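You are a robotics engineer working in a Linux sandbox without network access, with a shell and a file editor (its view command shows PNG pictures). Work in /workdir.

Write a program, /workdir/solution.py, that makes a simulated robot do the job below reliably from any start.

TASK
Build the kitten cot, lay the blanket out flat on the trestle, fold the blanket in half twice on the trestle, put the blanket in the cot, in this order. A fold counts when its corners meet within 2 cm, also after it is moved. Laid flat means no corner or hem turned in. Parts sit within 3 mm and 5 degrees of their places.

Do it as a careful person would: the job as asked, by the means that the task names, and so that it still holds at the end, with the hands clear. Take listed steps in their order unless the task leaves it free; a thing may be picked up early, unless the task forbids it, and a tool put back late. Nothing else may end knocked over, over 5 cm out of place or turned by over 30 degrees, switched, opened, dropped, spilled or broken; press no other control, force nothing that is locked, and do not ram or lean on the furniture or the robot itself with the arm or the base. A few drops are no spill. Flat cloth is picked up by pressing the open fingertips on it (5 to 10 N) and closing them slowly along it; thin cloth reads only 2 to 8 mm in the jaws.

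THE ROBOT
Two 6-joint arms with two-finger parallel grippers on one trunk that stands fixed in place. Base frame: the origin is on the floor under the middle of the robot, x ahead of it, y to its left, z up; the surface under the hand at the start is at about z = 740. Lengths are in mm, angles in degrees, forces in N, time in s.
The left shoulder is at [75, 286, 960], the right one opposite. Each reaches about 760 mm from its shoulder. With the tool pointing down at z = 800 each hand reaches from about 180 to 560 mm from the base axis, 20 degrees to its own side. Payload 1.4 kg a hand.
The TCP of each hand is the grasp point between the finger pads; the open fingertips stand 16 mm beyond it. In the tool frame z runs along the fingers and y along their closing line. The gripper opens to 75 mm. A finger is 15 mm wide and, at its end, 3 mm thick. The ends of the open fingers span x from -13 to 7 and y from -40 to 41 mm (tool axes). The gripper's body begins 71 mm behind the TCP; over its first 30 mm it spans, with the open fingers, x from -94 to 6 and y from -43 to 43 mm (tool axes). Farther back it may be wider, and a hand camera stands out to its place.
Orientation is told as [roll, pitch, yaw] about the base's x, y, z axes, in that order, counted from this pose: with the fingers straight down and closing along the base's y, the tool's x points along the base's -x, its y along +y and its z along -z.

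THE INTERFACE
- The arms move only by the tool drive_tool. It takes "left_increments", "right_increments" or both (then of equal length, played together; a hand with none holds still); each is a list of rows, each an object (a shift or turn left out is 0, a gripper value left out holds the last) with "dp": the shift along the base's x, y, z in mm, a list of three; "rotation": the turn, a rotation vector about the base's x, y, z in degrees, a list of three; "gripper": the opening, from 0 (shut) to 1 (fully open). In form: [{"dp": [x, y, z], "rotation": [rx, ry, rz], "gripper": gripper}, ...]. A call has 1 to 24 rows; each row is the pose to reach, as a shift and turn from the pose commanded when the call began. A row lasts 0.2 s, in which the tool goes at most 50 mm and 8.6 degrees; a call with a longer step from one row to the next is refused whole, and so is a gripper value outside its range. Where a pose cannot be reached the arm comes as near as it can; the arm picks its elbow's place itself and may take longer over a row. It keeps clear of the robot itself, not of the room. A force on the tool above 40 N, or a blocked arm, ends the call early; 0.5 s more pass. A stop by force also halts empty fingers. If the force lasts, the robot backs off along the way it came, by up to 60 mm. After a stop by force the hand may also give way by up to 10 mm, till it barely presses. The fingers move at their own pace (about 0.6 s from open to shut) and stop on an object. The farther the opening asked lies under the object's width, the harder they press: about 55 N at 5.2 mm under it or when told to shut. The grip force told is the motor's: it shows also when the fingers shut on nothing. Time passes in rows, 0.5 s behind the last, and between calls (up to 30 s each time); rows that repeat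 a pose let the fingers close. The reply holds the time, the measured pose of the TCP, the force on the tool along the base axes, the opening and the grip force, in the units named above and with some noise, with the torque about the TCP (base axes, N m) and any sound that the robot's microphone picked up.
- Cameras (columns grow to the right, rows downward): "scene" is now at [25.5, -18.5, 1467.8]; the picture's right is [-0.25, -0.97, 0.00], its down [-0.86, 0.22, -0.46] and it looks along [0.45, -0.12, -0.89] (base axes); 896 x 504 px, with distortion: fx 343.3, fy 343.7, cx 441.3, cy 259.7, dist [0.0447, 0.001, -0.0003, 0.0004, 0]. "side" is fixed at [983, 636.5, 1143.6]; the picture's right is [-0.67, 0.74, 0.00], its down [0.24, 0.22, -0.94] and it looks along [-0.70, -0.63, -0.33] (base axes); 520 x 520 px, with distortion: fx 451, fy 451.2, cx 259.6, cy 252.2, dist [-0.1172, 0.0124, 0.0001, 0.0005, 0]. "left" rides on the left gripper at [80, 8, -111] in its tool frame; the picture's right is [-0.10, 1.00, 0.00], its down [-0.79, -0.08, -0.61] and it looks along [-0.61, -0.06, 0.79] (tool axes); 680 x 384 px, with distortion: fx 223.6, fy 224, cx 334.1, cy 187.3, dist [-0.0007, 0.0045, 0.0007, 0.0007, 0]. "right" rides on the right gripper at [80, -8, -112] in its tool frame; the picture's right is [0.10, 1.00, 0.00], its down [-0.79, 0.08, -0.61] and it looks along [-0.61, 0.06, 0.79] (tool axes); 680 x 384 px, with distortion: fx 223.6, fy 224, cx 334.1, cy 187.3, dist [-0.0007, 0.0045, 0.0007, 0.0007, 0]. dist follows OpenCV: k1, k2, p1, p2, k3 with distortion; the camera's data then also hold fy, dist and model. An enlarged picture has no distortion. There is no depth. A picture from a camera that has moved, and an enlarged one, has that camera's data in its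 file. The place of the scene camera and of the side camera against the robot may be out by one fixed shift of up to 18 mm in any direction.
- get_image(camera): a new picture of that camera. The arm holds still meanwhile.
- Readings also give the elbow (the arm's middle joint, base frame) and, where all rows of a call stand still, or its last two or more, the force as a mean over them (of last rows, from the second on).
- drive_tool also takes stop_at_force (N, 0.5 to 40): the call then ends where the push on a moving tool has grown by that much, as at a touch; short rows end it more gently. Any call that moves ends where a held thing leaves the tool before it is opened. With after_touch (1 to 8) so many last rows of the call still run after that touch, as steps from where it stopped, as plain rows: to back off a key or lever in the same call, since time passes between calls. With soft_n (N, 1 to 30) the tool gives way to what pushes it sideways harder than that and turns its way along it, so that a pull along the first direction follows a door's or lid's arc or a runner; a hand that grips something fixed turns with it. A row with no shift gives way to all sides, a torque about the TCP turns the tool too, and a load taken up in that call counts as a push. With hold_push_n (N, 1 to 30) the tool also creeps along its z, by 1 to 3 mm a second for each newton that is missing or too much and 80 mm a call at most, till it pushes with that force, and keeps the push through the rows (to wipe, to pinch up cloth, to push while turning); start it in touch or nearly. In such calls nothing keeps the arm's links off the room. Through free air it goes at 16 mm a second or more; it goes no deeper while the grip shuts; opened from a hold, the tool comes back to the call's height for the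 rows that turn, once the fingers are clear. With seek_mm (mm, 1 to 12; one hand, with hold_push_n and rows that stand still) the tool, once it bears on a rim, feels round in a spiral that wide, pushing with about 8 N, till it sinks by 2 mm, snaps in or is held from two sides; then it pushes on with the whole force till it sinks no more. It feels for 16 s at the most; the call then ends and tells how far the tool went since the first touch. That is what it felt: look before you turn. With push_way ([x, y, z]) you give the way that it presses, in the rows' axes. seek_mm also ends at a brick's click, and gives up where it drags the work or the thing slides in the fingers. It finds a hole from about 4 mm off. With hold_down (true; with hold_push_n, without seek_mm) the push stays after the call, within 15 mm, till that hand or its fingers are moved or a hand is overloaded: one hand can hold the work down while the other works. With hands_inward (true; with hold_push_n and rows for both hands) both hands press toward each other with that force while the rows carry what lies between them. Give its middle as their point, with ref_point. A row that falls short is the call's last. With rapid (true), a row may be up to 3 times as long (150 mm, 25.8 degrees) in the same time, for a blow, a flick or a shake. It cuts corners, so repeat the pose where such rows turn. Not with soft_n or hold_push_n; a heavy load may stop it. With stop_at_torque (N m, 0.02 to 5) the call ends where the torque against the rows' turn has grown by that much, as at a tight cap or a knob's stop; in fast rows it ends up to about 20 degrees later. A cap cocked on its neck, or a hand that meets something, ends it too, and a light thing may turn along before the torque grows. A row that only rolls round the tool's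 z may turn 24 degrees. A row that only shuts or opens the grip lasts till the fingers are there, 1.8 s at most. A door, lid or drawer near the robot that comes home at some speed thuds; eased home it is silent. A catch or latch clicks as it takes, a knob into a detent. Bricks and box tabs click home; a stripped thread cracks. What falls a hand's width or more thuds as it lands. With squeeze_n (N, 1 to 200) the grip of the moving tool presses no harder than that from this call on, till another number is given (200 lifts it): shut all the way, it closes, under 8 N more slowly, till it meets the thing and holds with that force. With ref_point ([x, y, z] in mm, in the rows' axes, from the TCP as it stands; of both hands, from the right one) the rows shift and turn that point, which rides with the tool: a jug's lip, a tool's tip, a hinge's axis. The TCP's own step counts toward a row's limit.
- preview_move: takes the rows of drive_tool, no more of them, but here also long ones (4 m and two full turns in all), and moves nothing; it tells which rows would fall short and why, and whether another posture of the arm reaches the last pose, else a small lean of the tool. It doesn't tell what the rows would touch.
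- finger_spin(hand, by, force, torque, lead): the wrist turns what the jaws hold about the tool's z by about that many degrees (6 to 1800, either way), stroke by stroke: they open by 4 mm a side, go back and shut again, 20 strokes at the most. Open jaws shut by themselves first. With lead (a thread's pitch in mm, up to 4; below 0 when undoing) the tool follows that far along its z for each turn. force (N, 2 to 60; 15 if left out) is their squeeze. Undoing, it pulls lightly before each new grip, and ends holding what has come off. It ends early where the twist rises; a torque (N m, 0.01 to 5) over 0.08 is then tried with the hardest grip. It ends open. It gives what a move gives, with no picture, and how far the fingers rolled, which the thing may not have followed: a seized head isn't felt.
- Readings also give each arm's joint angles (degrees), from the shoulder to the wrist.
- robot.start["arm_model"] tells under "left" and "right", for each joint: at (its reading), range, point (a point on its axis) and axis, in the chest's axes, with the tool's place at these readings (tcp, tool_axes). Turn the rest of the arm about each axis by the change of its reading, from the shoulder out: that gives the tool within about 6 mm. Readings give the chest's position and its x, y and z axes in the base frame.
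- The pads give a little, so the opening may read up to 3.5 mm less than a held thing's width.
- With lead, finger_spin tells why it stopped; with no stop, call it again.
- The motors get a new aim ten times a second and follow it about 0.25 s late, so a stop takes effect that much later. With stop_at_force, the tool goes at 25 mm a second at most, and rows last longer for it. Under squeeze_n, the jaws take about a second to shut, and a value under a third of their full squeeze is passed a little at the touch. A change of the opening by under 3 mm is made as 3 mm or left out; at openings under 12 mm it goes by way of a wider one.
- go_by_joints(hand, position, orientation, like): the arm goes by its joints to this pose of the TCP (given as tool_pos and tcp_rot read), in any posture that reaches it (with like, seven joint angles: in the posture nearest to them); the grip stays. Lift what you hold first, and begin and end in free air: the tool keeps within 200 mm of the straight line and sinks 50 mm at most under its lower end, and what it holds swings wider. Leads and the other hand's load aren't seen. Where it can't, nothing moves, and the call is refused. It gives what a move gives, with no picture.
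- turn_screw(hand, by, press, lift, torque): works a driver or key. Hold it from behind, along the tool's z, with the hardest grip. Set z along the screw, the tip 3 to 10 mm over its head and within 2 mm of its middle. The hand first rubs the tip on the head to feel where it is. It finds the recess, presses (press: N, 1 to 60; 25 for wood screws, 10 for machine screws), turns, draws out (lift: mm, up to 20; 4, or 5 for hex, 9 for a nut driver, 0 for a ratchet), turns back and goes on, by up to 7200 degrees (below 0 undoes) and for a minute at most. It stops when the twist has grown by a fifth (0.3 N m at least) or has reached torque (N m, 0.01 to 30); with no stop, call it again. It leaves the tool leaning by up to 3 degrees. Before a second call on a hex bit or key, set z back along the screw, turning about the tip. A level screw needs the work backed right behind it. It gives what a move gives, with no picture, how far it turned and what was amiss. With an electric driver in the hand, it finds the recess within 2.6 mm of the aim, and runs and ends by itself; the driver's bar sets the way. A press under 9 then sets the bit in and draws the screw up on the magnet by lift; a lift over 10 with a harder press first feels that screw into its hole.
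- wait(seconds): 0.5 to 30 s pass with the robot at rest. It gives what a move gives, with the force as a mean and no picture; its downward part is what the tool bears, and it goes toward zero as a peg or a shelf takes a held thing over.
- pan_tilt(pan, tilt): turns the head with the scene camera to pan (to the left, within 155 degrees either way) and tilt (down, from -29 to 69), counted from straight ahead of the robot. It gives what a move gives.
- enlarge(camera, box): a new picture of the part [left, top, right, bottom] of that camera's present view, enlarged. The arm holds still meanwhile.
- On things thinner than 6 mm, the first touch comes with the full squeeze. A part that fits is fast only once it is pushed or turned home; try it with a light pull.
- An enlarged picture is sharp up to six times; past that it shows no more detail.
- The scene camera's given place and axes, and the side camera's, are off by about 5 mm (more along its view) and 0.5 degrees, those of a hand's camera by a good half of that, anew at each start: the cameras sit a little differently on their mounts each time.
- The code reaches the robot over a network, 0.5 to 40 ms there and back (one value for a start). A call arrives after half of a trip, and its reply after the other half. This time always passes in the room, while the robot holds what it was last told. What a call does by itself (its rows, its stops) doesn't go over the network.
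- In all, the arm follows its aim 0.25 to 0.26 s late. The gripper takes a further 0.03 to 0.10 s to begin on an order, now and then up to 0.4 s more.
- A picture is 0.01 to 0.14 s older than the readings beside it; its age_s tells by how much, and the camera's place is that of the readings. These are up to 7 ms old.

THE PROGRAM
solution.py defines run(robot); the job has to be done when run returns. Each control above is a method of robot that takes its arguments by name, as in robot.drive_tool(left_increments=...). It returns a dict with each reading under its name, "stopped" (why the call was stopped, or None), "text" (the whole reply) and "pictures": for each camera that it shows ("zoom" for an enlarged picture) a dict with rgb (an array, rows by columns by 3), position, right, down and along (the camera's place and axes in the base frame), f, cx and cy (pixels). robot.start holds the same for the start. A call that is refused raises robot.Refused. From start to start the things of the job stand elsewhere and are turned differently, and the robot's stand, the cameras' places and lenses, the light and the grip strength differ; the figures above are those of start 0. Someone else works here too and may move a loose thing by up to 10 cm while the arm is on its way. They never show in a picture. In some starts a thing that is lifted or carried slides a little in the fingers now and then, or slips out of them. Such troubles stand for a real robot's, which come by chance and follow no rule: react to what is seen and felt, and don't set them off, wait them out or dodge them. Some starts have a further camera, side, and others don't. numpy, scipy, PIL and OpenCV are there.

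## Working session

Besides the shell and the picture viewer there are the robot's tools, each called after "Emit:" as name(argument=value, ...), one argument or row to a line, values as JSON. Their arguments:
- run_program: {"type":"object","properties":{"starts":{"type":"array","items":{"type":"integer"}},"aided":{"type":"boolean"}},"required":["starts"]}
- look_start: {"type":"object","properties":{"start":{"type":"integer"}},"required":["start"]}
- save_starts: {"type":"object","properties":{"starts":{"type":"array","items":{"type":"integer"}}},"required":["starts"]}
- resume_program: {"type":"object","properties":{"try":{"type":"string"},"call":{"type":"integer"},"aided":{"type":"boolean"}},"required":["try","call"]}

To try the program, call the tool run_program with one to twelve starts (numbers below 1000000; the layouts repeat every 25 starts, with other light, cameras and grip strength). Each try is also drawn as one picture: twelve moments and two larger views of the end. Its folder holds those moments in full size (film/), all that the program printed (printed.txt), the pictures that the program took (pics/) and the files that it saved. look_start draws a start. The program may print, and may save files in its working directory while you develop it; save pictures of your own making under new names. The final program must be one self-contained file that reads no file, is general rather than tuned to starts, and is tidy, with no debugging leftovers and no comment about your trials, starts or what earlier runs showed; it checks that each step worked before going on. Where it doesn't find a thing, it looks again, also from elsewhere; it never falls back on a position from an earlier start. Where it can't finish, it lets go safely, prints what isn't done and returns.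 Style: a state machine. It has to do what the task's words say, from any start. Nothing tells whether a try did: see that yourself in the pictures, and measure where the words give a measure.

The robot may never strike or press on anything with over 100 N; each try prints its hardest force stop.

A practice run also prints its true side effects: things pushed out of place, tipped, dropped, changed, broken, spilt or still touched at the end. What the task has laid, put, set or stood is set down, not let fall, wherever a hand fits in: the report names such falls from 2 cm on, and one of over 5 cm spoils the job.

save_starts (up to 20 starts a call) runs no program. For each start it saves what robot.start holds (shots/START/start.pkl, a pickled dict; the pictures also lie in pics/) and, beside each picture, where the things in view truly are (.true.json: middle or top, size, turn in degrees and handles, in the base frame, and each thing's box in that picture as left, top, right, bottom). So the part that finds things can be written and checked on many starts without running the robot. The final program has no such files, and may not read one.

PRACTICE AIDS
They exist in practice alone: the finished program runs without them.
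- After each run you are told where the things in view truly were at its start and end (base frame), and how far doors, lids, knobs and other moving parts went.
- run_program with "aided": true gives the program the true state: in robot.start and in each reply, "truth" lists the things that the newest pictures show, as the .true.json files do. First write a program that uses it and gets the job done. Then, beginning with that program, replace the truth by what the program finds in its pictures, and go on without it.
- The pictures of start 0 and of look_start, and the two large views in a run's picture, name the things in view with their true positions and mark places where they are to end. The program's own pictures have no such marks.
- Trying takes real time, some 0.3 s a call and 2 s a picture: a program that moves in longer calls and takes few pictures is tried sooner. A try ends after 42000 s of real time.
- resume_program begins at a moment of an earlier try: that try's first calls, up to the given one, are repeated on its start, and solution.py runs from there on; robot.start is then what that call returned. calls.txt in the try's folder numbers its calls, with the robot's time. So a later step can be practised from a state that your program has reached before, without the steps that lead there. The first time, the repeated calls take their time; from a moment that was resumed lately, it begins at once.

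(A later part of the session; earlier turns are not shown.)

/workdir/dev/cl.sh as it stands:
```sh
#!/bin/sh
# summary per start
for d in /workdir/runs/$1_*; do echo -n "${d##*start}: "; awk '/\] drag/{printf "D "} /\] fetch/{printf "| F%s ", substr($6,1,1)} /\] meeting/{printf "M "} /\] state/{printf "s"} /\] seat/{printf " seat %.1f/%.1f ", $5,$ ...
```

View /tmp/m.png

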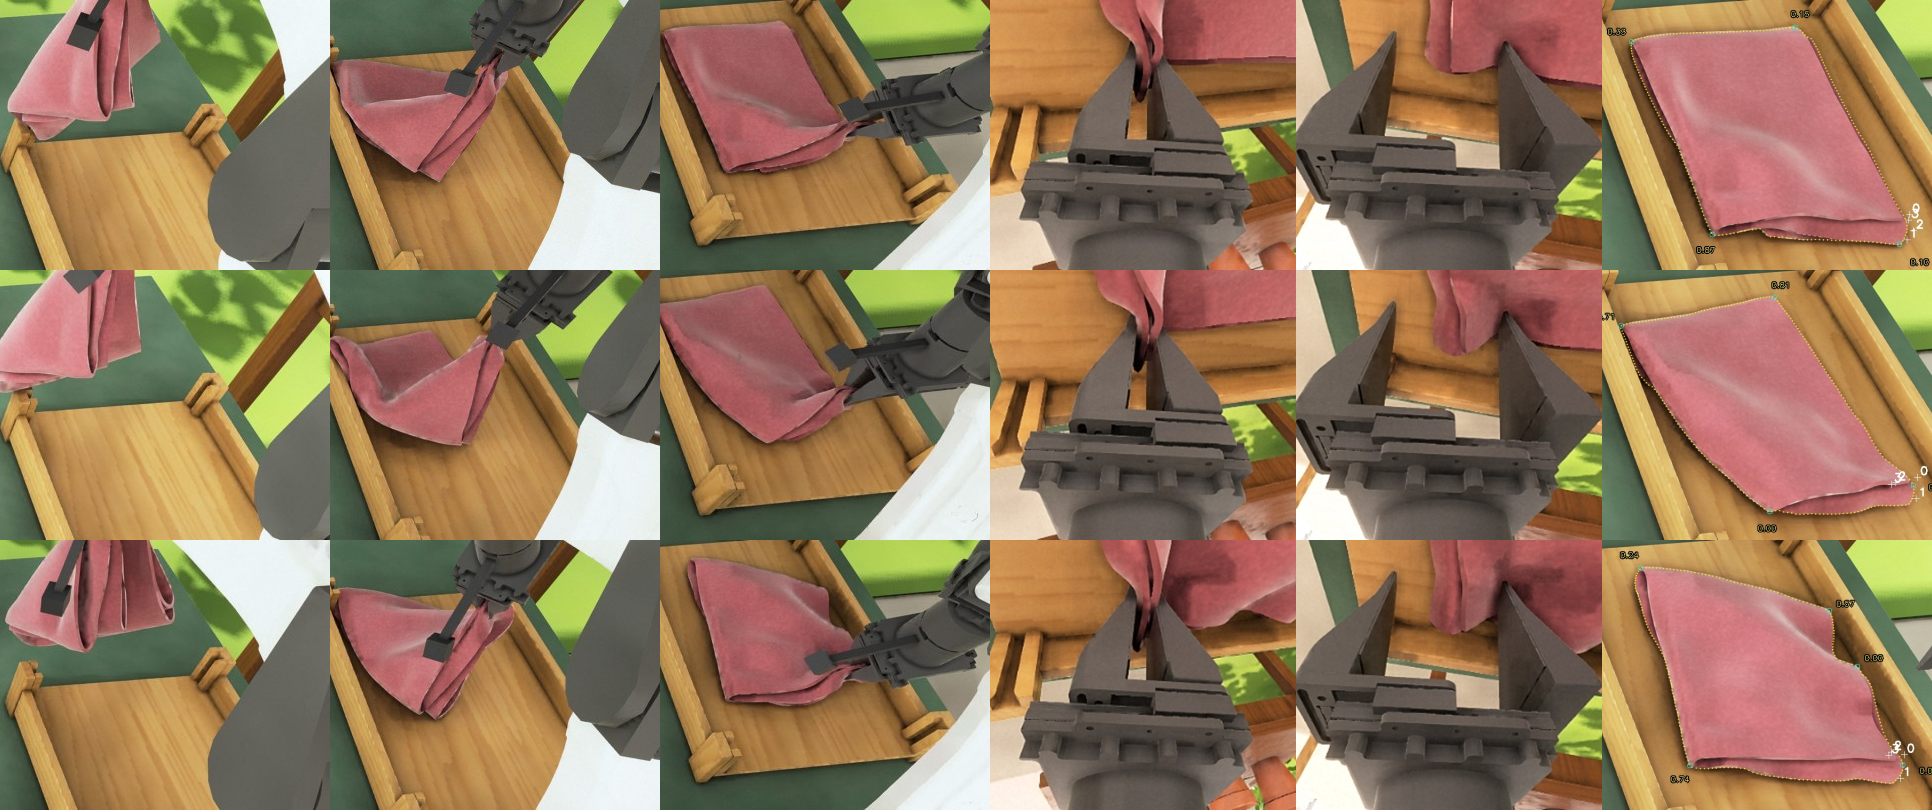

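```bash
cd /workdir && cp -r src bak/src_g && cat src/g_build.py; dev/cl.sh 017
```

```text
# ---------------------------------------------------------------- building the cot

ENTRY = POST_TOP - COT_FLOOR
FEET = block((-138, 138), (-SLOT_Y, SLOT_Y), [0])
FOOT_ENDS = block((-BOARD_HALF, BOARD_HALF), [0], [0])
FOOT_MARKS = block((-134, -80, 80, 134), [0], (0, 40))
JAWS, STAND_OFF = 34.0, shift(-70 * EZ)


def plate_grasps(xs, zs, tilts):
    """Tool poses that close on the faces of an upright plate, in the plate's frame."""
    x, z, tilt, flip = np.array(list(itertools.product(xs, zs, tilts, (0, 180))), float).T
    return frame(about(1, np.radians(tilt)) @ DOWN @ about(2, np.radians(flip)), np.c_[x, 0 * x, z])


def on_board(name, points):
    flat = points.reshape(-1, 3)[:, ::2]
    hulls = [cv2.convexHull(part[:, ::2].astype(np.float32))[:, 0] for part in BOARDS[name]]
    return np.any([within(hull, flat) for hull in hulls], 0).reshape(points.shape[:-1])


def board_points(name, step):
    points = block(np.linspace(-130, 130, round(260 / step) + 1), [0], np.arange(4, 150, step))
    return points[on_board(name, points)]


def board_grasps(name):
    """The grasps that have the pads on a board and keep its edge off the palm."""
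    grasps = plate_grasps(range(-120, 121, 15), range(22, 135, 9), range(-96, 97, 12))
    pads = apply(grasps, [(6, 0, 17), (-6, 0, 17), (6, 0, -8), (-14, 0, -8)])
    grasps = grasps[(on_board(name, pads) & ((norm(pads - PAW) > 22) | (name != "headboard"))).all(1)]
    x, _, z = np.moveaxis((board_points(name, 7) - grasps[:, None, :3, 3]) @ grasps[:, :3, :3], -1, 0)
    return grasps[(z > np.where((x > -112) & (x < 22), -42, -85)).all(1)]


def strain(rig, hand, poses, boxes, opening=JAWS, margin=2.0):
    """How near tool poses are to the arm's limits and to obstacles; infinite where they can't be taken."""
    joints, slack = rig.solve(hand, poses)
    costs, fits = np.full(slack.shape, np.inf), slack > 3
    room = clearance(arm_balls(hand, joints[fits], opening), boxes) - margin
    costs[fits] = np.where(room > 0, (np.maximum(14 - slack[fits], 0) / 6) ** 2 + (np.maximum(10 - room, 0) / 8) ** 2, np.inf)
    return costs


def insecurity(name, grasps, ups=EZ):
    """How far off centre grasps are, and how little a board may slide down in them."""
    above = apply(grasps, [6 * EZ]) + np.c_[[16, 24, 32, 40]] * np.reshape(ups, (-1, 1, 3))
    spare = on_board(name, above - 6 * EX) & on_board(name, above + 6 * EX)
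    return (grasps[:, 0, 3] / 110) ** 2 + 0.3 * (~spare).sum(1) ** 2


def grasp_costs(rig, hand, name, place, grasps, lift, boxes):
    """The cost of taking a board from a place, or setting it down there, with each grasp."""
    poses = np.array([place @ grasps, shift(lift * EZ) @ place @ grasps, place @ grasps @ STAND_OFF])
    costs = np.full(len(grasps), np.inf)
    fits = (solve_arm(hand, poses)[1] > 3).all(0)
    costs[fits] = strain(rig, hand, poses[:, fits], boxes).max(0) + insecurity(name, grasps[fits])
    return costs


def drags(rng, count, longest):
    """Random pulls on the cot's rails: where each takes hold, and the cot's poses as it slides."""
    holds = np.c_[rng.choice([-141.5, 141.5], count), np.clip(rng.uniform(-200, 200, count), -130, 130), np.full(count, 50)]
    pulls = about(2, rng.uniform(0, 2 * np.pi, count))[..., 0] * longest / 4 * np.sqrt(rng.random((count, 1)))
    angles = np.cross(holds, pulls)[:, 2] / 195 ** 2
    step = frame(about(2, angles / 2)) @ frame(about(2, angles / 2), pulls)
    return holds, np.stack([np.linalg.matrix_power(step, k) for k in range(5)], 1)


def tilted(end, push, low, high, sway=(0, 0)):
    """A board's pose from its seat: pushed toward one end; that end and the other so high over the posts and so far aside."""
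    slopes = np.degrees(end * np.array([0, high - low, sway[0] - sway[1]]) / BOARD_HALF / 2)
    return frame(turn(slopes), (end * push, np.mean(sway), ENTRY + (low + high) / 2))


def crowding(first, second):
    """How much two hands on one board are in each other's way."""
    balls = hand_balls(JAWS)
    return (np.maximum(40 - between(*((apply(grips, balls[:, :3]), balls[:, 3]) for grips in (first, second))), 0) / 12) ** 2


def draw_lots(rng, costs, count):
    weights = np.exp(costs.min() - costs)
    return rng.choice(len(costs), count, p=weights / weights.sum())


class Builder:
    """Takes the boards from the rack, passes them from hand to hand and slides them into the cot's posts."""

    def __init__(self, rig, scene):
        self.rig, self.scene, self.rng = rig, scene, np.random.default_rng(0)
        self.grasps = {name: board_grasps(name) for name in BOARDS}
        self.holder = self.grip = None

    def approach(self, hand, pose, boxes):
        self.rig.travel({hand: pose @ STAND_OFF}, boxes, {hand: JAWS})

    def take(self, hand, pose):
        """Moves the open fingers over a board or a rail and closes them; tells whether they hold it."""
        rig = self.rig
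        rig.move({hand: pose @ STAND_OFF}, bias=rig.sag([hand]), rows=2, more=True)
        rig.move({hand: pose}, pace=0.5)
        rig.settle([hand], 2.5, 2)
        rig.stay([hand], {hand: 0})
        trace("took", hand, rig.gap(hand), (inverse(pose) @ rig.pose(hand))[:3, 3])
        if 4 < rig.gap(hand) < 15:
            return True
        self.release(hand)
        return False

    def release(self, hand):
        rig = self.rig
        rig.move({hand: rig.pose(hand)}, bias=unbiased([hand]), more=True)
        rig.stay([hand], {hand: JAWS}, more=True)
        rig.load[hand] = ()
        rig.move({hand: rig.goal[hand] @ STAND_OFF})

    def drag_cot(self, cost_of, count):
        """Slides the cot by a rail to the pose of least cost that one pull can bring it to."""
        rig, scene = self.rig, self.scene
        holds, slides = drags(self.rng, count, 100)
        ends, around = scene.cot @ slides[:, -1], scene.boxes("cot", "table", *scene.seated)
        fits = scene.on_table(apply(ends, FEET), 12).all(1) & (around.distance(apply(ends, COT_RIM)).min(1) > 8)
        holds, slides, options = holds[fits], slides[fits], []
        costs = np.array([cost_of(end) for end in ends[fits]])
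        for i, hand in itertools.product(np.argsort(costs)[:25], set(HANDS) - {self.holder}):
            grasps = frame(turn(EZ, 90), holds[i]) @ plate_grasps([0], [0], range(-60, 61, 10))
            poses = scene.cot @ slides[i][:, None] @ grasps
            digging = poses[0, :, :3, 2] @ unit(poses[-1, 0, :3, 3] - poses[0, 0, :3, 3])
            strains = (strain(rig, hand, poses[0], scene.boxes("blanket"), margin=0)
                       + strain(rig, hand, np.r_[poses, poses @ STAND_OFF], scene.boxes("cot", "blanket", *scene.seated)).max(0)
                       + (1 + grasps[:, 2, 2]) + 20 * np.maximum(digging, 0) ** 2)
            options.append((costs[i] + 0.3 * strains.min(), hand, poses[:, np.argmin(strains)]))
        cost, hand, poses = min(options, key=lambda option: option[0], default=(np.inf, None, None))
        if not np.isfinite(cost):
            raise Trouble("the cot can't be brought within reach")
        goal = poses[-1] @ inverse(poses[0]) @ scene.cot
        trace("drag", hand, cost, poses[0, :3, 3], poses[0, :3, 2], "to", goal[:3, 3], heading(goal[:3, 0]))
        scene.make_way(hand, poses)
        self.approach(hand, poses[0], scene.boxes())
        before = scene.cot
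        scene.find_cot()
        if apart(before, scene.cot)[0] < 5 and self.take(hand, poses[0]):
            rig.move({hand: poses[1:]}, pace=0.25)
            rig.settle([hand], 4, 3)
            self.release(hand)
        scene.find_cot()

    def seat_costs(self, name, hand, cot, grasps):
        boxes = self.scene.boxes("cot", name, *self.scene.seated) + Boxes((cot, part) for part in COT_BOXES)
        return grasp_costs(self.rig, hand, name, cot @ SEATS[name], grasps, ENTRY + 14, boxes)

    def bring_within_reach(self, name):
        def reach(cot):
            cramped = max(62 - BODY.distance(apply(cot @ SEATS[name], FOOT_MARKS + 90 * EZ)).min(), 0) / 8
            return cramped + min(np.sort(self.seat_costs(name, hand, cot, self.grasps[name]))[3] for hand in HANDS)

        scene = self.scene
        for allowed in (1.8, 2.6, 3.0, 3.5, 4.5):
            trace("reach", reach(scene.cot))
            if reach(scene.cot) < allowed:
                return
            self.drag_cot(lambda cot: reach(cot) + norm(apply(cot, FEET) - apply(scene.cot, FEET)).max() / 200,
                          300 if np.isfinite(reach(scene.cot)) else 1500)
        raise Trouble("the posts stay out of reach")

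    def meeting_costs(self, name, places, grips):
        """How awkward it is for both hands to hold a board in each of these poses."""
        scene, eye = self.scene, self.rig.view.eye
        solved = {hand: self.rig.solve(hand, places @ [grip, grip @ STAND_OFF]) for hand, grip in grips.items()}
        slack = np.min([slack for _, slack in solved.values()], (0, 1))
        fits = np.flatnonzero(slack > 6)[:1500]
        costs, places = np.full(len(places), np.inf), places[fits]
        balls = [arm_balls(hand, solved[hand][0][0, fits], JAWS) for hand in HANDS]
        points, boxes = apply(places, board_points(name, 45)), scene.boxes()
        backed = [arm_balls(hand, solved[hand][0][1, fits], JAWS) for hand in reversed(HANDS)]
        room = np.min([between(*balls), *map(between, balls, backed), boxes.distance(points).min(1)]
                      + [clearance(b, boxes) for b in balls + backed], 0)
        behind = eye + (points - eye) * (eye[2] - TABLE_Z) / (eye[2] - points[..., 2:])
        seen = ((np.minimum(*(sight(eye, behind, b) for b in balls)) > 5) & (behind[..., 0] > 220)
                & scene.on_table(behind) & (scene.boxes("table", "cot", "blanket").distance(behind) > 20))
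        facing = np.abs((places[:, :3, 1] * unit(places[:, :3, 3] - eye)).sum(1))
        costs[fits] = ((np.maximum(40 - room, 0) / 12) ** 2 + (np.maximum(22 - slack[fits], 0) / 8) ** 2
                       + 3 * (1 - seen.mean(1)) + 4 * np.maximum(0.45 - facing, 0) + 1 - places[:, 2, 2]
                       + 0.5 * (1 - places[:, :3, 0] @ scene.cot[:3, 0])
                       + 0.5 * sum(insecurity(name, grip[fits], places[:, 2, :3]) for grip in grips.values()))
        return costs

    def meeting(self, name, hand, grips, costs):
        """The best way to pass a board on: its cost, the giver's grip, the board's pose and the taker's grip."""
        cot, rng, count, grasps = self.scene.cot, self.rng, 40000, self.grasps[name]
        ends = self.seat_costs(name, OTHER[hand], cot, grasps)
        if ends.min() > max(4.5, self.seat_costs(name, hand, cot, grasps).min()):
            wanted = self.meeting(name, OTHER[hand], grasps, 3 * insecurity(name, grasps))[1]
            ends = 8 + (norm(apply(grasps, HAND_MARKS) - apply(wanted, HAND_MARKS)).max(1) / 30) ** 2
        i, j = np.unique([draw_lots(rng, costs / 5, 20000), draw_lots(rng, ends / 5, 20000)], axis=1)
        costs = costs[i] + ends[j]
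        pairs = draw_lots(rng, costs + crowding(grips[i], grasps[j]), count)
        draws = rng.uniform((240, -250, 860, -35, -35, -180), (460, 250, 1020, 35, 35, 180), (count, 6))
        for spread in (1.0, 0.6, 0.3, 0.0):
            places = frame(Rotation.from_euler("xyz", draws[:, 3:], True).as_matrix(), draws[:, :3])
            totals = costs[pairs] + self.meeting_costs(name, places, {hand: grips[i[pairs]], OTHER[hand]: grasps[j[pairs]]})
            best = np.repeat(np.argsort(totals)[:40], 25)
            pairs, draws = pairs[best], draws[best] + spread * rng.normal(0, (30, 30, 20, 8, 8, 10), (len(best), 6))
        return totals[best[0]], grips[i[pairs[0]]], places[best[0]], grasps[j[pairs[0]]]

    def hold(self, name, hand, grip):
        self.holder, self.grip = hand, grip
        points = apply(inverse(grip), board_points(name, 28))
        self.rig.load[hand] = np.c_[points, np.full(len(points), 8)]

    def watch(self, name, lookout=None):
        """Measures how the board sits in the hand."""
        rig, hand = self.rig, self.holder
        if rig.gap(hand) < 4:
            raise Trouble("the %s slipped out" % name)
        guess = rig.pose(hand) @ inverse(self.grip)
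        pose = self.scene.see_board(name, guess, ((0.5, 6, 0.5), (10, 1.5, 10)), lookout)
        if pose is not None:
            grip = inverse(pose) @ rig.pose(hand)
            if ((pose - guess) @ self.grip)[2, 3] < 10 and abs(grip[1, 3]) < 11:
                self.hold(name, hand, grip)

    def fetch(self, name):
        rig, scene, grasps, options = self.rig, self.scene, self.grasps[name], []
        place = scene.boards[name]
        lift = 50 if place[2, 3] < TABLE_Z + 18 else TABLE_Z + POST_TOP + 20 - place[2, 3]
        for hand in HANDS:
            costs = grasp_costs(rig, hand, name, place, grasps, lift, scene.boxes(name))
            if np.isfinite(costs).any():
                direct = costs + self.seat_costs(name, hand, scene.cot, grasps)
                cost, grip, _, _ = self.meeting(name, hand, grasps, costs)
                options += [(direct.min(), hand, grasps[np.argmin(direct)]), (cost + 1, hand, grip)]
        cost, hand, grip = min(options, key=lambda option: option[0], default=(np.inf, None, None))
        if not np.isfinite(cost):
            raise Trouble("the %s is out of reach" % name)
        trace("fetch", name, hand, cost, grip[:3, 3], grip[:3, 2])
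        scene.make_way(hand, [place @ grip])
        self.approach(hand, place @ grip, scene.boxes())
        seen = scene.see_board(name, place, ((1, 0.3, 3), (10, 10, 1)))
        if (seen is not None and apart(seen, place)[0] > 12) or not self.take(hand, place @ grip):
            raise Trouble("the %s is not where it was" % name)
        del scene.boards[name]
        self.hold(name, hand, inverse(place) @ rig.pose(hand))
        rig.move({hand: shift(lift * EZ) @ rig.goal[hand]}, pace=0.25, bias={hand: rig.lean(hand, 2 * EZ)})
        self.watch(name)

    def can_insert(self, name):
        return self.seat_costs(name, self.holder, self.scene.cot, self.grip[None])[0] < 7

    def pass_on(self, name):
        rig, scene, giver, taker = self.rig, self.scene, self.holder, OTHER[self.holder]
        cost, _, place, grip = self.meeting(name, giver, self.grip[None], np.zeros(1))
        if cost > 25:
            raise Trouble("the hands can't meet")
        trace("meeting", cost, place[:3, 3], place[:3, 0], place[:3, 2], grip[:3, 3], grip[:3, 2])
        scene.make_way(giver, [place @ self.grip])
        rig.travel({giver: place @ self.grip}, scene.boxes())
        self.watch(name)
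        rig.move({giver: place @ self.grip}, bias=rig.sag([giver]))
        self.approach(taker, place @ grip, scene.boxes())
        self.watch(name)
        place = rig.pose(giver) @ inverse(self.grip)
        if not self.take(taker, place @ grip):
            raise Trouble("the other hand missed the %s" % name)
        self.hold(name, taker, self.grip @ inverse(rig.pose(giver)) @ rig.pose(taker))
        self.release(giver)
        scene.rest([giver], 2)

    def feet(self, name):
        """How far the two ends of the held board's foot are from their places, in the cot's axes."""
        pose = inverse(self.scene.cot @ SEATS[name]) @ self.rig.pose(self.holder) @ inverse(self.grip)
        return apply(pose, FOOT_ENDS) - FOOT_ENDS

    def post_lookout(self, name):
        """Puts the free hand where its camera sees the foot of the held board and both posts."""
        rig, scene, hand = self.rig, self.scene, OTHER[self.holder]
        seat, view = scene.cot @ SEATS[name], rig.hand_views[hand]
        marks = apply(seat, FOOT_MARKS * (1, 1, 2) + ENTRY * EZ)
        fingers = hand_balls(75.0)[len(HAND_BALLS):]
        open_view = (~shade(view, (fingers[:, :3], fingers[:, 3]), 4)).view(np.uint8)
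        joints = self.rng.uniform((-45, -10, 25, -70, -70, -100), (45, 85, 140, 75, 70, 100), (60000, 6))
        joints[:, 0] += heading(seat[:3, 3] - ARM_BASE[hand])
        tools = tool_pose(hand, joints)
        eyes = apply(tools, [view.eye])
        ways = unit(apply(inverse(seat), eyes[:, 0]) - ENTRY * EZ)
        pixels = view.pixels((marks - tools[:, None, :3, 3]) @ tools[:, :3, :3])
        costs = (norm(eyes[:, 0] - seat[:3, 3]) / 250 + 12 * np.maximum(0.65 - np.abs(ways[:, 1]), 0) ** 2
                 + 10 * (ways[:, 2] - 0.38) ** 2 + 20 * (tools[:, 2, 3] < TABLE_Z + 90)
                 + 20 * ~view.shows(pixels, 60).all(1) + 12 * (1 - sample(open_view, pixels).mean(1))
                 + 2 * (norm(eyes[:, 0] - apply(rig.goal[hand], view.eye)) < 70))
        fits = np.argsort(costs)[:800]
        joints, eyes, costs = joints[fits], eyes[fits], costs[fits]
        own = arm_balls(hand, joints)
        room, seen = clearance(own, scene.boxes()), sight(eyes, marks, own)
        for height in (0, ENTRY + 25):
            posture = solve_arm(self.holder, seat @ shift(height * EZ) @ self.grip)[0]
            room = np.minimum(room, between(own, arm_balls(self.holder, posture, JAWS, rig.load[self.holder])) - 25)
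            seen = np.minimum(seen, sight(eyes, marks, arm_balls(self.holder, posture, 9)))
        costs += (np.maximum(50 - room, 0) / 12) ** 2 + 6 * (seen < 6).mean(1)
        trace("lookout", costs.min(), apply(inverse(seat), eyes[np.argmin(costs), 0]), room[np.argmin(costs)], seen[np.argmin(costs)].min())
        rig.travel({hand: tool_pose(hand, joints[np.argmin(costs)])}, scene.boxes(), {hand: 75})

    def bring(self, name, poses, **options):
        """Moves the held board through poses that are given from its seat."""
        self.rig.move({self.holder: self.scene.cot @ SEATS[name] @ poses @ self.grip}, **options)

    def line_up(self, name, end, push, low, high):
        """Brings the board to a pose over the slots as exactly as the soft joints allow."""
        rig, hand, pose = self.rig, self.holder, tilted(end, push, low, high)
        self.bring(name, pose, pace=0.3)
        self.watch(name, OTHER[hand])
        for _ in range(4):
            self.bring(name, pose, bias=rig.sag([hand], 0.7))
            trace("feet", self.feet(name).ravel())
            if (np.abs(self.feet(name) + FOOT_ENDS - apply(pose, FOOT_ENDS)) < (2.5, 1.7, 4)).all():
                break

    def slide_in(self, name):
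        """Sets first one end of the board into its slot, then the other, and lowers it; tells whether it is down."""
        rig, hand, aim = self.rig, self.holder, 0.0
        wiggle = np.c_[np.linspace(0, 1, 12), 4.5 * np.sin(np.arange(1, 13) * np.pi / 2)]
        for attempt in range(8):
            if attempt > 1:
                self.scene.find_cot()
            back, aside = self.rng.uniform((3, -3), (9, 3)) if attempt > 2 else (4.5, 0)
            self.watch(name, OTHER[hand])
            feet = self.feet(name)
            inside = feet[:, 2] < ENTRY - 10
            trace("state", feet.ravel(), board=name)
            if (np.abs(feet[inside, :2]) > (11, 6)).any():
                self.bring(name, tilted(1, 0, 20, 20), pace=0.3)
            elif feet[:, 2].max() < 8:
                return True
            elif inside.all():
                for height in (feet[:, 2].min() - 12, 4, -2, -4):
                    if self.feet(name)[:, 2].max() > 4:
                        self.bring(name, shift(max(height, -4) * EZ), pace=0.15, bias=rig.sag([hand], 0.5))
            elif inside.any():
                end = 1 if inside[1] else -1
                self.line_up(name, end, 1, -24, 8)
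                self.bring(name, [tilted(end, 4, -26, 4 - 32 * share, (0, aside + sway)) for share, sway in wiggle], rows=14)
            else:
                end = 1 if self.grip[0, 3] > 20 else -1
                aim = np.clip(aim - 0.7 * feet[(end + 1) // 2, 1] + aside, -4, 4) * (attempt > 0)
                self.line_up(name, end, -back, 8, 40)
                self.bring(name, [tilted(end, back * (share - 1), 4 - 28 * share, 36 - 26 * share, (aim + sway, aim + sway))
                                  for share, sway in wiggle], rows=14)
        return False

    def insert(self, name):
        rig, scene, hand = self.rig, self.scene, self.holder
        scene.make_way(hand, [scene.cot @ SEATS[name] @ self.grip])
        rig.travel({hand: scene.cot @ SEATS[name] @ tilted(1, 0, 40, 40) @ self.grip}, scene.boxes())
        scene.find_cot()
        rig.stay([hand], bias=rig.sag([hand]), more=True)
        self.post_lookout(name)
        if not self.slide_in(name):
            raise Trouble("the %s does not go into the posts" % name)
        scene.rest([OTHER[hand]], 2)
        self.release(hand)
        self.holder, scene.boards[name] = None, scene.cot @ SEATS[name]

    def check_seat(self, name):
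        scene = self.scene
        scene.step_aside(HANDS, apply(scene.boards[name], board_points(name, 45)))
        scene.find_cot()
        seat = scene.cot @ SEATS[name]
        pose = scene.see_board(name, seat, ((0.5, 5, 0.3), (2, 0.7, 10)))
        if pose is None:
            raise Trouble("the %s is not in its posts" % name)
        scene.boards[name] = pose
        trace("seat", *apart(pose, seat), board=name)
        if np.less(apart(pose, seat), (6, 1.8)).all():
            scene.seated.append(name)
        return name in scene.seated

    def build(self, name):
        self.bring_within_reach(name)
        self.fetch(name)
        for _ in range(3):
            if self.can_insert(name):
                break
            self.pass_on(name)
        self.insert(name)
        self.check_seat(name)
0: D | Fl M sssss seat 0.7/0.3 D | Fl M ssss seat 3.8/1.0 D b24 P b41 P b41 P b41 <TROUBLE stopped in row 10 (left hand): the held thing left the tool;  [(spread,214),(open_out,168),(grab,132),(pinch,81),(move,141),(play,111),(_send,137)]> b19 <TROUBLE it fell short [(spread,214),(open_out,166),(grab,132),(pinch,73),(move,141),(play,111),(_send,137)]> b19 <TROUBLE it fell short [(spread,214),(open_out,166),(grab,132),(pinch,73),(move,141),(play,111),(_send,137)]> b19 FLAT False 
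1: D | Fl M ssss seat 0.5/0.3 D | Fl M sssss seat 5.9/0.6 D b26 P b35 <TROUBLE stopped in row 10 (left hand): the held thing left the tool;  [(spread,214),(open_out,168),(grab,132),(pinch,81),(move,141),(play,111),(_send,137)]> b21 P b21 P b21 P <TROUBLE the fingers got no hold of the blanket [(spread,214),(open_out,166),(grab,135)]> b21 <TROUBLE stopped in row 10 (left hand): the held thing left the tool;  [(spread,214),(open_out,166),(grab,132),(pinch,81),(move,141),(play,111),(_send,137)]> b21 FLAT False 
10: D | Fl M sssss seat 0.9/0.3 D | Fl M ssss seat 3.7/0.5 D b25 P b50 P T461 b25 P T497 LAY b68 P b57 P T633 b38 P T470 LAY b40 P b38 P T626 b40 P T437 LAY b87 FLAT False 
13: D | Fl M ssss seat 0.7/0.3 | Fl M ssss seat 7.8/1.6 D b26 P b46 P T517 b36 P T477 LAY b68 P T463 LAY b88 P b98 P T501 LAY b86 FLAT False 
15: D | Fl M <EXC Trouble(it fell short) [(run,6),(build,386),(pass_on,263),(approach,98),(travel,205),(play,111),(_send,137)]> 
16: D | Fl M ssss seat 0.9/0.3 | Fl M sss<EXC Trouble(stopped in row 3 (right hand): the force on the tool passed its limit at 42 N ; ) [(run,6),(build,387),(insert,360),(slide_in,340),(bring,308),(move,141),(pla> 
19: D | Fl M sssss seat 0.2/0.3 | Fl M sssss seat 4.1/0.6 b24 P b55 P T513 b48 P T509 LAY b64 P b43 P T635 b31 P T458 LAY b79 P b49 P T625 b41 P T640 LAY b52 FLAT False 
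2: D | Fl M ssss seat 0.7/0.4 | Fr sssss seat 7.3/0.6 D D b24 P b62 P T595 b33 P T470 LAY b85 P T475 LAY <TROUBLE it fell short [(spread,215),(lay_out,187),(let_go,118),(move,141),(play,111),(_send,137)]> b73 <TROUBLE stopped in row 2 (right hand): the force on the tool passed its limit at 75 N ; the commande [(spread,212),(grab,132),(pinch,81),(move,141),(play,111),(_send,137)> b71 FLAT False 
21: D | Fr sssss seat 0.8/0.2 | Fr ssss seat 3.2/0.6 D b25 P b56 P T625 b33 P T468 LAY b90 P T465 LAY b78 P b33 P T516 b36 P T399 LAY b38 FLAT False 
4: D | Fl M ssss seat 0.6/0.3 D | Fl M ssss seat 5.1/0.6 D b31 P b50 P T632 b40 P T625 LAY b57 P b50 P T597 b38 P T414 LAY b87 P b44 P T625 b34 P T477 LAY b45 FLAT False 
5: D | Fr ssss seat 1.2/0.2 | Fl M ssss seat 4.9/2.4 D b27 P b45 P T592 b33 <TROUBLE stopped in row 10 (right hand): the held thing left the tool;  [(spread,214),(open_out,173),(grab,132),(pinch,81),(move,141),(play,111),(_send,137)]> b28 P b37 P T475 b46 P b47 P b48 P <TROUBLE the fingers got no hold of the blanket [(spread,214),(open_out,173),(grab,135)]> b49 P b28 P T586 b46 P T412 LAY b94 FLAT False 
7: D | Fl M ssss seat 0.8/0.2 | Fl M sssss seat 3.2/0.1 D b27 P b65 P T589 b35 P T457 LAY b86 P T466 LAY b79 <TROUBLE stopped in row 9 (right hand): the held thing left the tool;  [(spread,212),(grab,132),(pinch,81),(move,141),(play,111),(_send,137)]> b85 FLAT False 
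```

```bash
cd /workdir && ls && wc -l src/*.py dev/*.py && cat src/a_base.py
```

```text
bak
dev
pics
runs
shots
solution.py
src
start0
   203 src/a_base.py
   220 src/b_shapes.py
    81 src/c_room.py
   245 src/d_rig.py
   400 src/e_survey.py
   111 src/f_reach.py
   388 src/g_build.py
   284 src/h_cloth.py
   134 src/i_fold.py
    14 src/j_job.py
     4 dev/cat.py
    59 dev/exp.py
    36 dev/layouts.py
   187 dev/lib.py
    27 dev/mk_fits.py
    12 dev/mos.py
    22 dev/off_build.py
    23 dev/off_cloth.py
    14 dev/off_fold.py
    11 dev/pics.py
    13 dev/pstat.py
    24 dev/room2.py
    12 dev/sheet.py
    33 dev/t_fits.py
    10 dev/tk.py
  2567 total
"""Builds the kitten cot, spreads the blanket, folds it twice and lays it in the cot."""
import contextlib
import itertools
import re

import cv2
import numpy as np
from scipy import ndimage, optimize
from scipy.spatial.transform import Rotation

HANDS = ("left", "right")
SIDE = {"left": 1.0, "right": -1.0}
OTHER = {"left": "right", "right": "left"}
EX, EY, EZ = np.eye(3)
TABLE_Z = 740.0


# ---------------------------------------------------------------- geometry

def unit(v):
    v = np.asarray(v, float)
    return v / np.maximum(np.linalg.norm(v, axis=-1, keepdims=True), 1e-12)


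def norm(v):
    return np.linalg.norm(v, axis=-1)


def turn(axis, degrees=1.0):
    return Rotation.from_rotvec(np.radians(degrees) * np.asarray(axis, float)).as_matrix()


def turn_vector(rotation):
    return np.degrees(Rotation.from_matrix(rotation).as_rotvec())


def frame(rotation=np.eye(3), origin=(0, 0, 0)):
    pose = np.zeros(np.broadcast_shapes(np.shape(rotation)[:-2], np.shape(origin)[:-1]) + (4, 4))
    pose[..., :3, :3], pose[..., :3, 3], pose[..., 3, 3] = rotation, origin, 1.0
    return pose


def shift(x, y=None, z=None):
    return frame(origin=x if y is None else (x, y, z))


def inverse(pose):
    return frame(pose[:3, :3].T, -pose[:3, :3].T @ pose[:3, 3])


def apply(pose, points):
    """Carries points by one pose, or by each pose of a stack."""
    origin = pose[:3, 3] if pose.ndim == 2 else pose[..., None, :3, 3]
    return np.asarray(points, float) @ np.swapaxes(pose[..., :3, :3], -1, -2) + origin


def blend(a, b, share):
    rotation = turn(turn_vector(b[:3, :3] @ a[:3, :3].T), share) @ a[:3, :3]
    return frame(rotation, a[:3, 3] + share * (b[:3, 3] - a[:3, 3]))


def apart(a, b):
    """Distance (mm) and angle (degrees) between two poses."""
    return norm(a[:3, 3] - b[:3, 3]), norm(turn_vector(a[:3, :3] @ b[:3, :3].T))


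def heading(v):
    return np.degrees(np.arctan2(v[1], v[0]))


def toward(degrees):
    return np.array([np.cos(np.radians(degrees)), np.sin(np.radians(degrees)), 0.0])


def wrap(degrees):
    return (degrees + 180.0) % 360.0 - 180.0


def at_height(point, z):
    return np.array([point[0], point[1], z], float)


# ---------------------------------------------------------------- arm kinematics

DOWN = np.diag([-1.0, 1.0, -1.0])
ARM_BASE = {hand: np.array([60.0, 300.0 * SIDE[hand], 960.0]) for hand in HANDS}
SHOULDER, UPPER_ARM, FOREARM, WRIST = 20.0, 264.0, np.hypot(245.0, 60.0), 74.0
FOREARM_KINK = np.degrees(np.arctan2(60.0, 245.0))
WRIST_TO_TCP, TIP = np.array([44.0, 0.0, 166.3]), np.array([0.0, 0.0, 15.5])
JOINT_RANGE = {
    "left": np.array([[-173, 148], [-88, 118], [2, 175], [-88, 88], [-88, 88], [-118, 118.0]]),
    "right": np.array([[-148, 173], [-88, 118], [2, 175], [-88, 88], [-88, 88], [-118, 118.0]]),
}
MOTOR_RANGE = {hand: limits + [(1, -1), (1, -1), (18, -1), (1, -1), (1, -1), (1, -1)]
               for hand, limits in JOINT_RANGE.items()}
MOST_BIAS = np.array([3.0, 4.0, 4.0, 9.0, 9.0, 12.0])


def about(axis, angles):
    """Rotations about one of the three axes, for an array of angles in radians."""
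    i, j = (axis + 1) % 3, (axis + 2) % 3
    matrices = np.zeros(np.shape(angles) + (3, 3))
    matrices[..., axis, axis] = 1.0
    matrices[..., i, i] = matrices[..., j, j] = np.cos(angles)
    matrices[..., j, i], matrices[..., i, j] = np.sin(angles), -np.sin(angles)
    return matrices


def arm_points(hand, joints):
    """Shoulder, elbow and the two wrist joints, and the tool's pose, for one posture or many."""
    swing, shoulder, elbow, wrist, bend, roll = np.moveaxis(np.radians(joints), -1, 0)
    plane = about(2, swing)
    points = [ARM_BASE[hand] + SHOULDER * plane[..., 0]]
    for length, angle in ((UPPER_ARM, shoulder), (FOREARM, shoulder + elbow - np.radians(FOREARM_KINK)),
                          (WRIST, shoulder + elbow + wrist)):
        points.append(points[-1] + length * (plane @ about(1, angle))[..., 2])
    rotation = plane @ about(1, shoulder + elbow + wrist - np.pi) @ about(0, bend) @ about(2, roll) @ DOWN
    return np.stack(points, -2), frame(rotation, points[-1] + rotation @ WRIST_TO_TCP)


def tool_pose(hand, joints):
    return arm_points(hand, joints)[1]


def tip(poses):
    return poses[..., :3, 3] + poses[..., :3, :3] @ TIP


def solve_arm(hand, poses):
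    """Joint angles for one tool pose or many, and the slack (degrees) to the nearest limit."""
    rotation = poses[..., :3, :3]
    x, y, z = np.moveaxis(poses[..., :3, 3] - rotation @ WRIST_TO_TCP - ARM_BASE[hand], -1, 0)
    swing = np.arctan2(y, x)
    c, s = np.cos(swing)[..., None], np.sin(swing)[..., None]
    m = rotation @ DOWN
    ahead, across = c * m[..., 0, :] + s * m[..., 1, :], c * m[..., 1, :] - s * m[..., 0, :]
    pitch = np.arctan2(ahead[..., 2], m[..., 2, 2])
    bend = -np.arcsin(np.clip(across[..., 2], -1, 1))
    roll = np.arctan2(across[..., 0], across[..., 1])
    out, up = np.hypot(x, y) - SHOULDER + WRIST * np.sin(pitch), z + WRIST * np.cos(pitch)
    span = np.hypot(out, up)
    knee = np.arccos(np.clip((span ** 2 - UPPER_ARM ** 2 - FOREARM ** 2) / (2 * UPPER_ARM * FOREARM), -1, 1))
    shoulder = np.arctan2(out, up) - np.arctan2(FOREARM * np.sin(knee), UPPER_ARM + FOREARM * np.cos(knee))
    elbow = knee + np.radians(FOREARM_KINK)
    joints = np.degrees(np.stack([swing, shoulder, elbow, pitch + np.pi - shoulder - elbow, bend, roll], -1))
    limits = JOINT_RANGE[hand]
    slack = np.minimum(joints - limits[:, 0], limits[:, 1] - joints).min(-1)
    return joints, np.minimum(slack, (UPPER_ARM + FOREARM - span) / 2.0)


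# ---------------------------------------------------------------- pictures

class Picture:
    """A picture with its camera: maps between pixels and the base frame."""

    def __init__(self, data, gains=(1.0, 1.0, 1.0), correction=np.eye(4)):
        self.rgb = np.asarray(data["rgb"], np.float32) * np.float32(gains)
        axes = Rotation.from_matrix(np.array([data["right"], data["down"], data["along"]]).T)
        self.pose = correction @ frame(axes.as_matrix(), data["position"])
        self.focal = np.array([data["f"], data.get("fy", data["f"])], float)
        self.middle = np.array([data["cx"], data["cy"]], float)
        self.lens = np.array(data.get("dist", np.zeros(5)), float)
        self.size = np.array(self.rgb.shape[1::-1])
        self.hidden = np.zeros(self.rgb.shape[:2], bool)

    @property
    def eye(self):
        return self.pose[:3, 3]

    def _distort(self, p):
        k1, k2, p1, p2, k3 = self.lens
        x, y = p[..., 0], p[..., 1]
        r2 = x * x + y * y
        gain = 1 + r2 * (k1 + r2 * (k2 + r2 * k3))
        return np.stack([x * gain + 2 * p1 * x * y + p2 * (r2 + 2 * x * x),
                         y * gain + 2 * p2 * x * y + p1 * (r2 + 2 * y * y)], -1)

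    def pixels(self, points):
        local = (np.asarray(points, float) - self.eye) @ self.pose[:3, :3]
        flat = local[..., :2] / np.maximum(local[..., 2], 0.2 * norm(local[..., :2]) + 1e-6)[..., None]
        return (self._distort(flat) if self.lens.any() else flat) * self.focal + self.middle

    def rays(self, pixels):
        seen = flat = (np.asarray(pixels, float) - self.middle) / self.focal
        for _ in range(8 if self.lens.any() else 0):
            flat = flat + 0.9 * (seen - self._distort(flat))
        return unit(np.concatenate([flat, np.ones(flat.shape[:-1] + (1,))], -1) @ self.pose[:3, :3].T)

    def on_level(self, pixels, z):
        rays = self.rays(pixels)
        return self.eye + rays * ((z - self.eye[2]) / np.minimum(rays[..., 2], -1e-3))[..., None]

    def shows(self, pixels, margin=0):
        return np.all((pixels >= margin) & (pixels <= self.size - 1 - margin), -1)


def sample(image, pixels):
    """Values of an image at fractional pixels of any shape; zero outside."""
    flat = np.asarray(pixels, np.float32).reshape(-1, 2)
    count = len(flat)
    flat = np.concatenate([flat, np.zeros((1024 - count % 1024, 2), np.float32)]).reshape(-1, 1024, 2)
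    values = cv2.remap(image, flat, None, cv2.INTER_LINEAR)
    return values.reshape((-1,) + image.shape[2:])[:count].reshape(np.shape(pixels)[:-1] + image.shape[2:])
```

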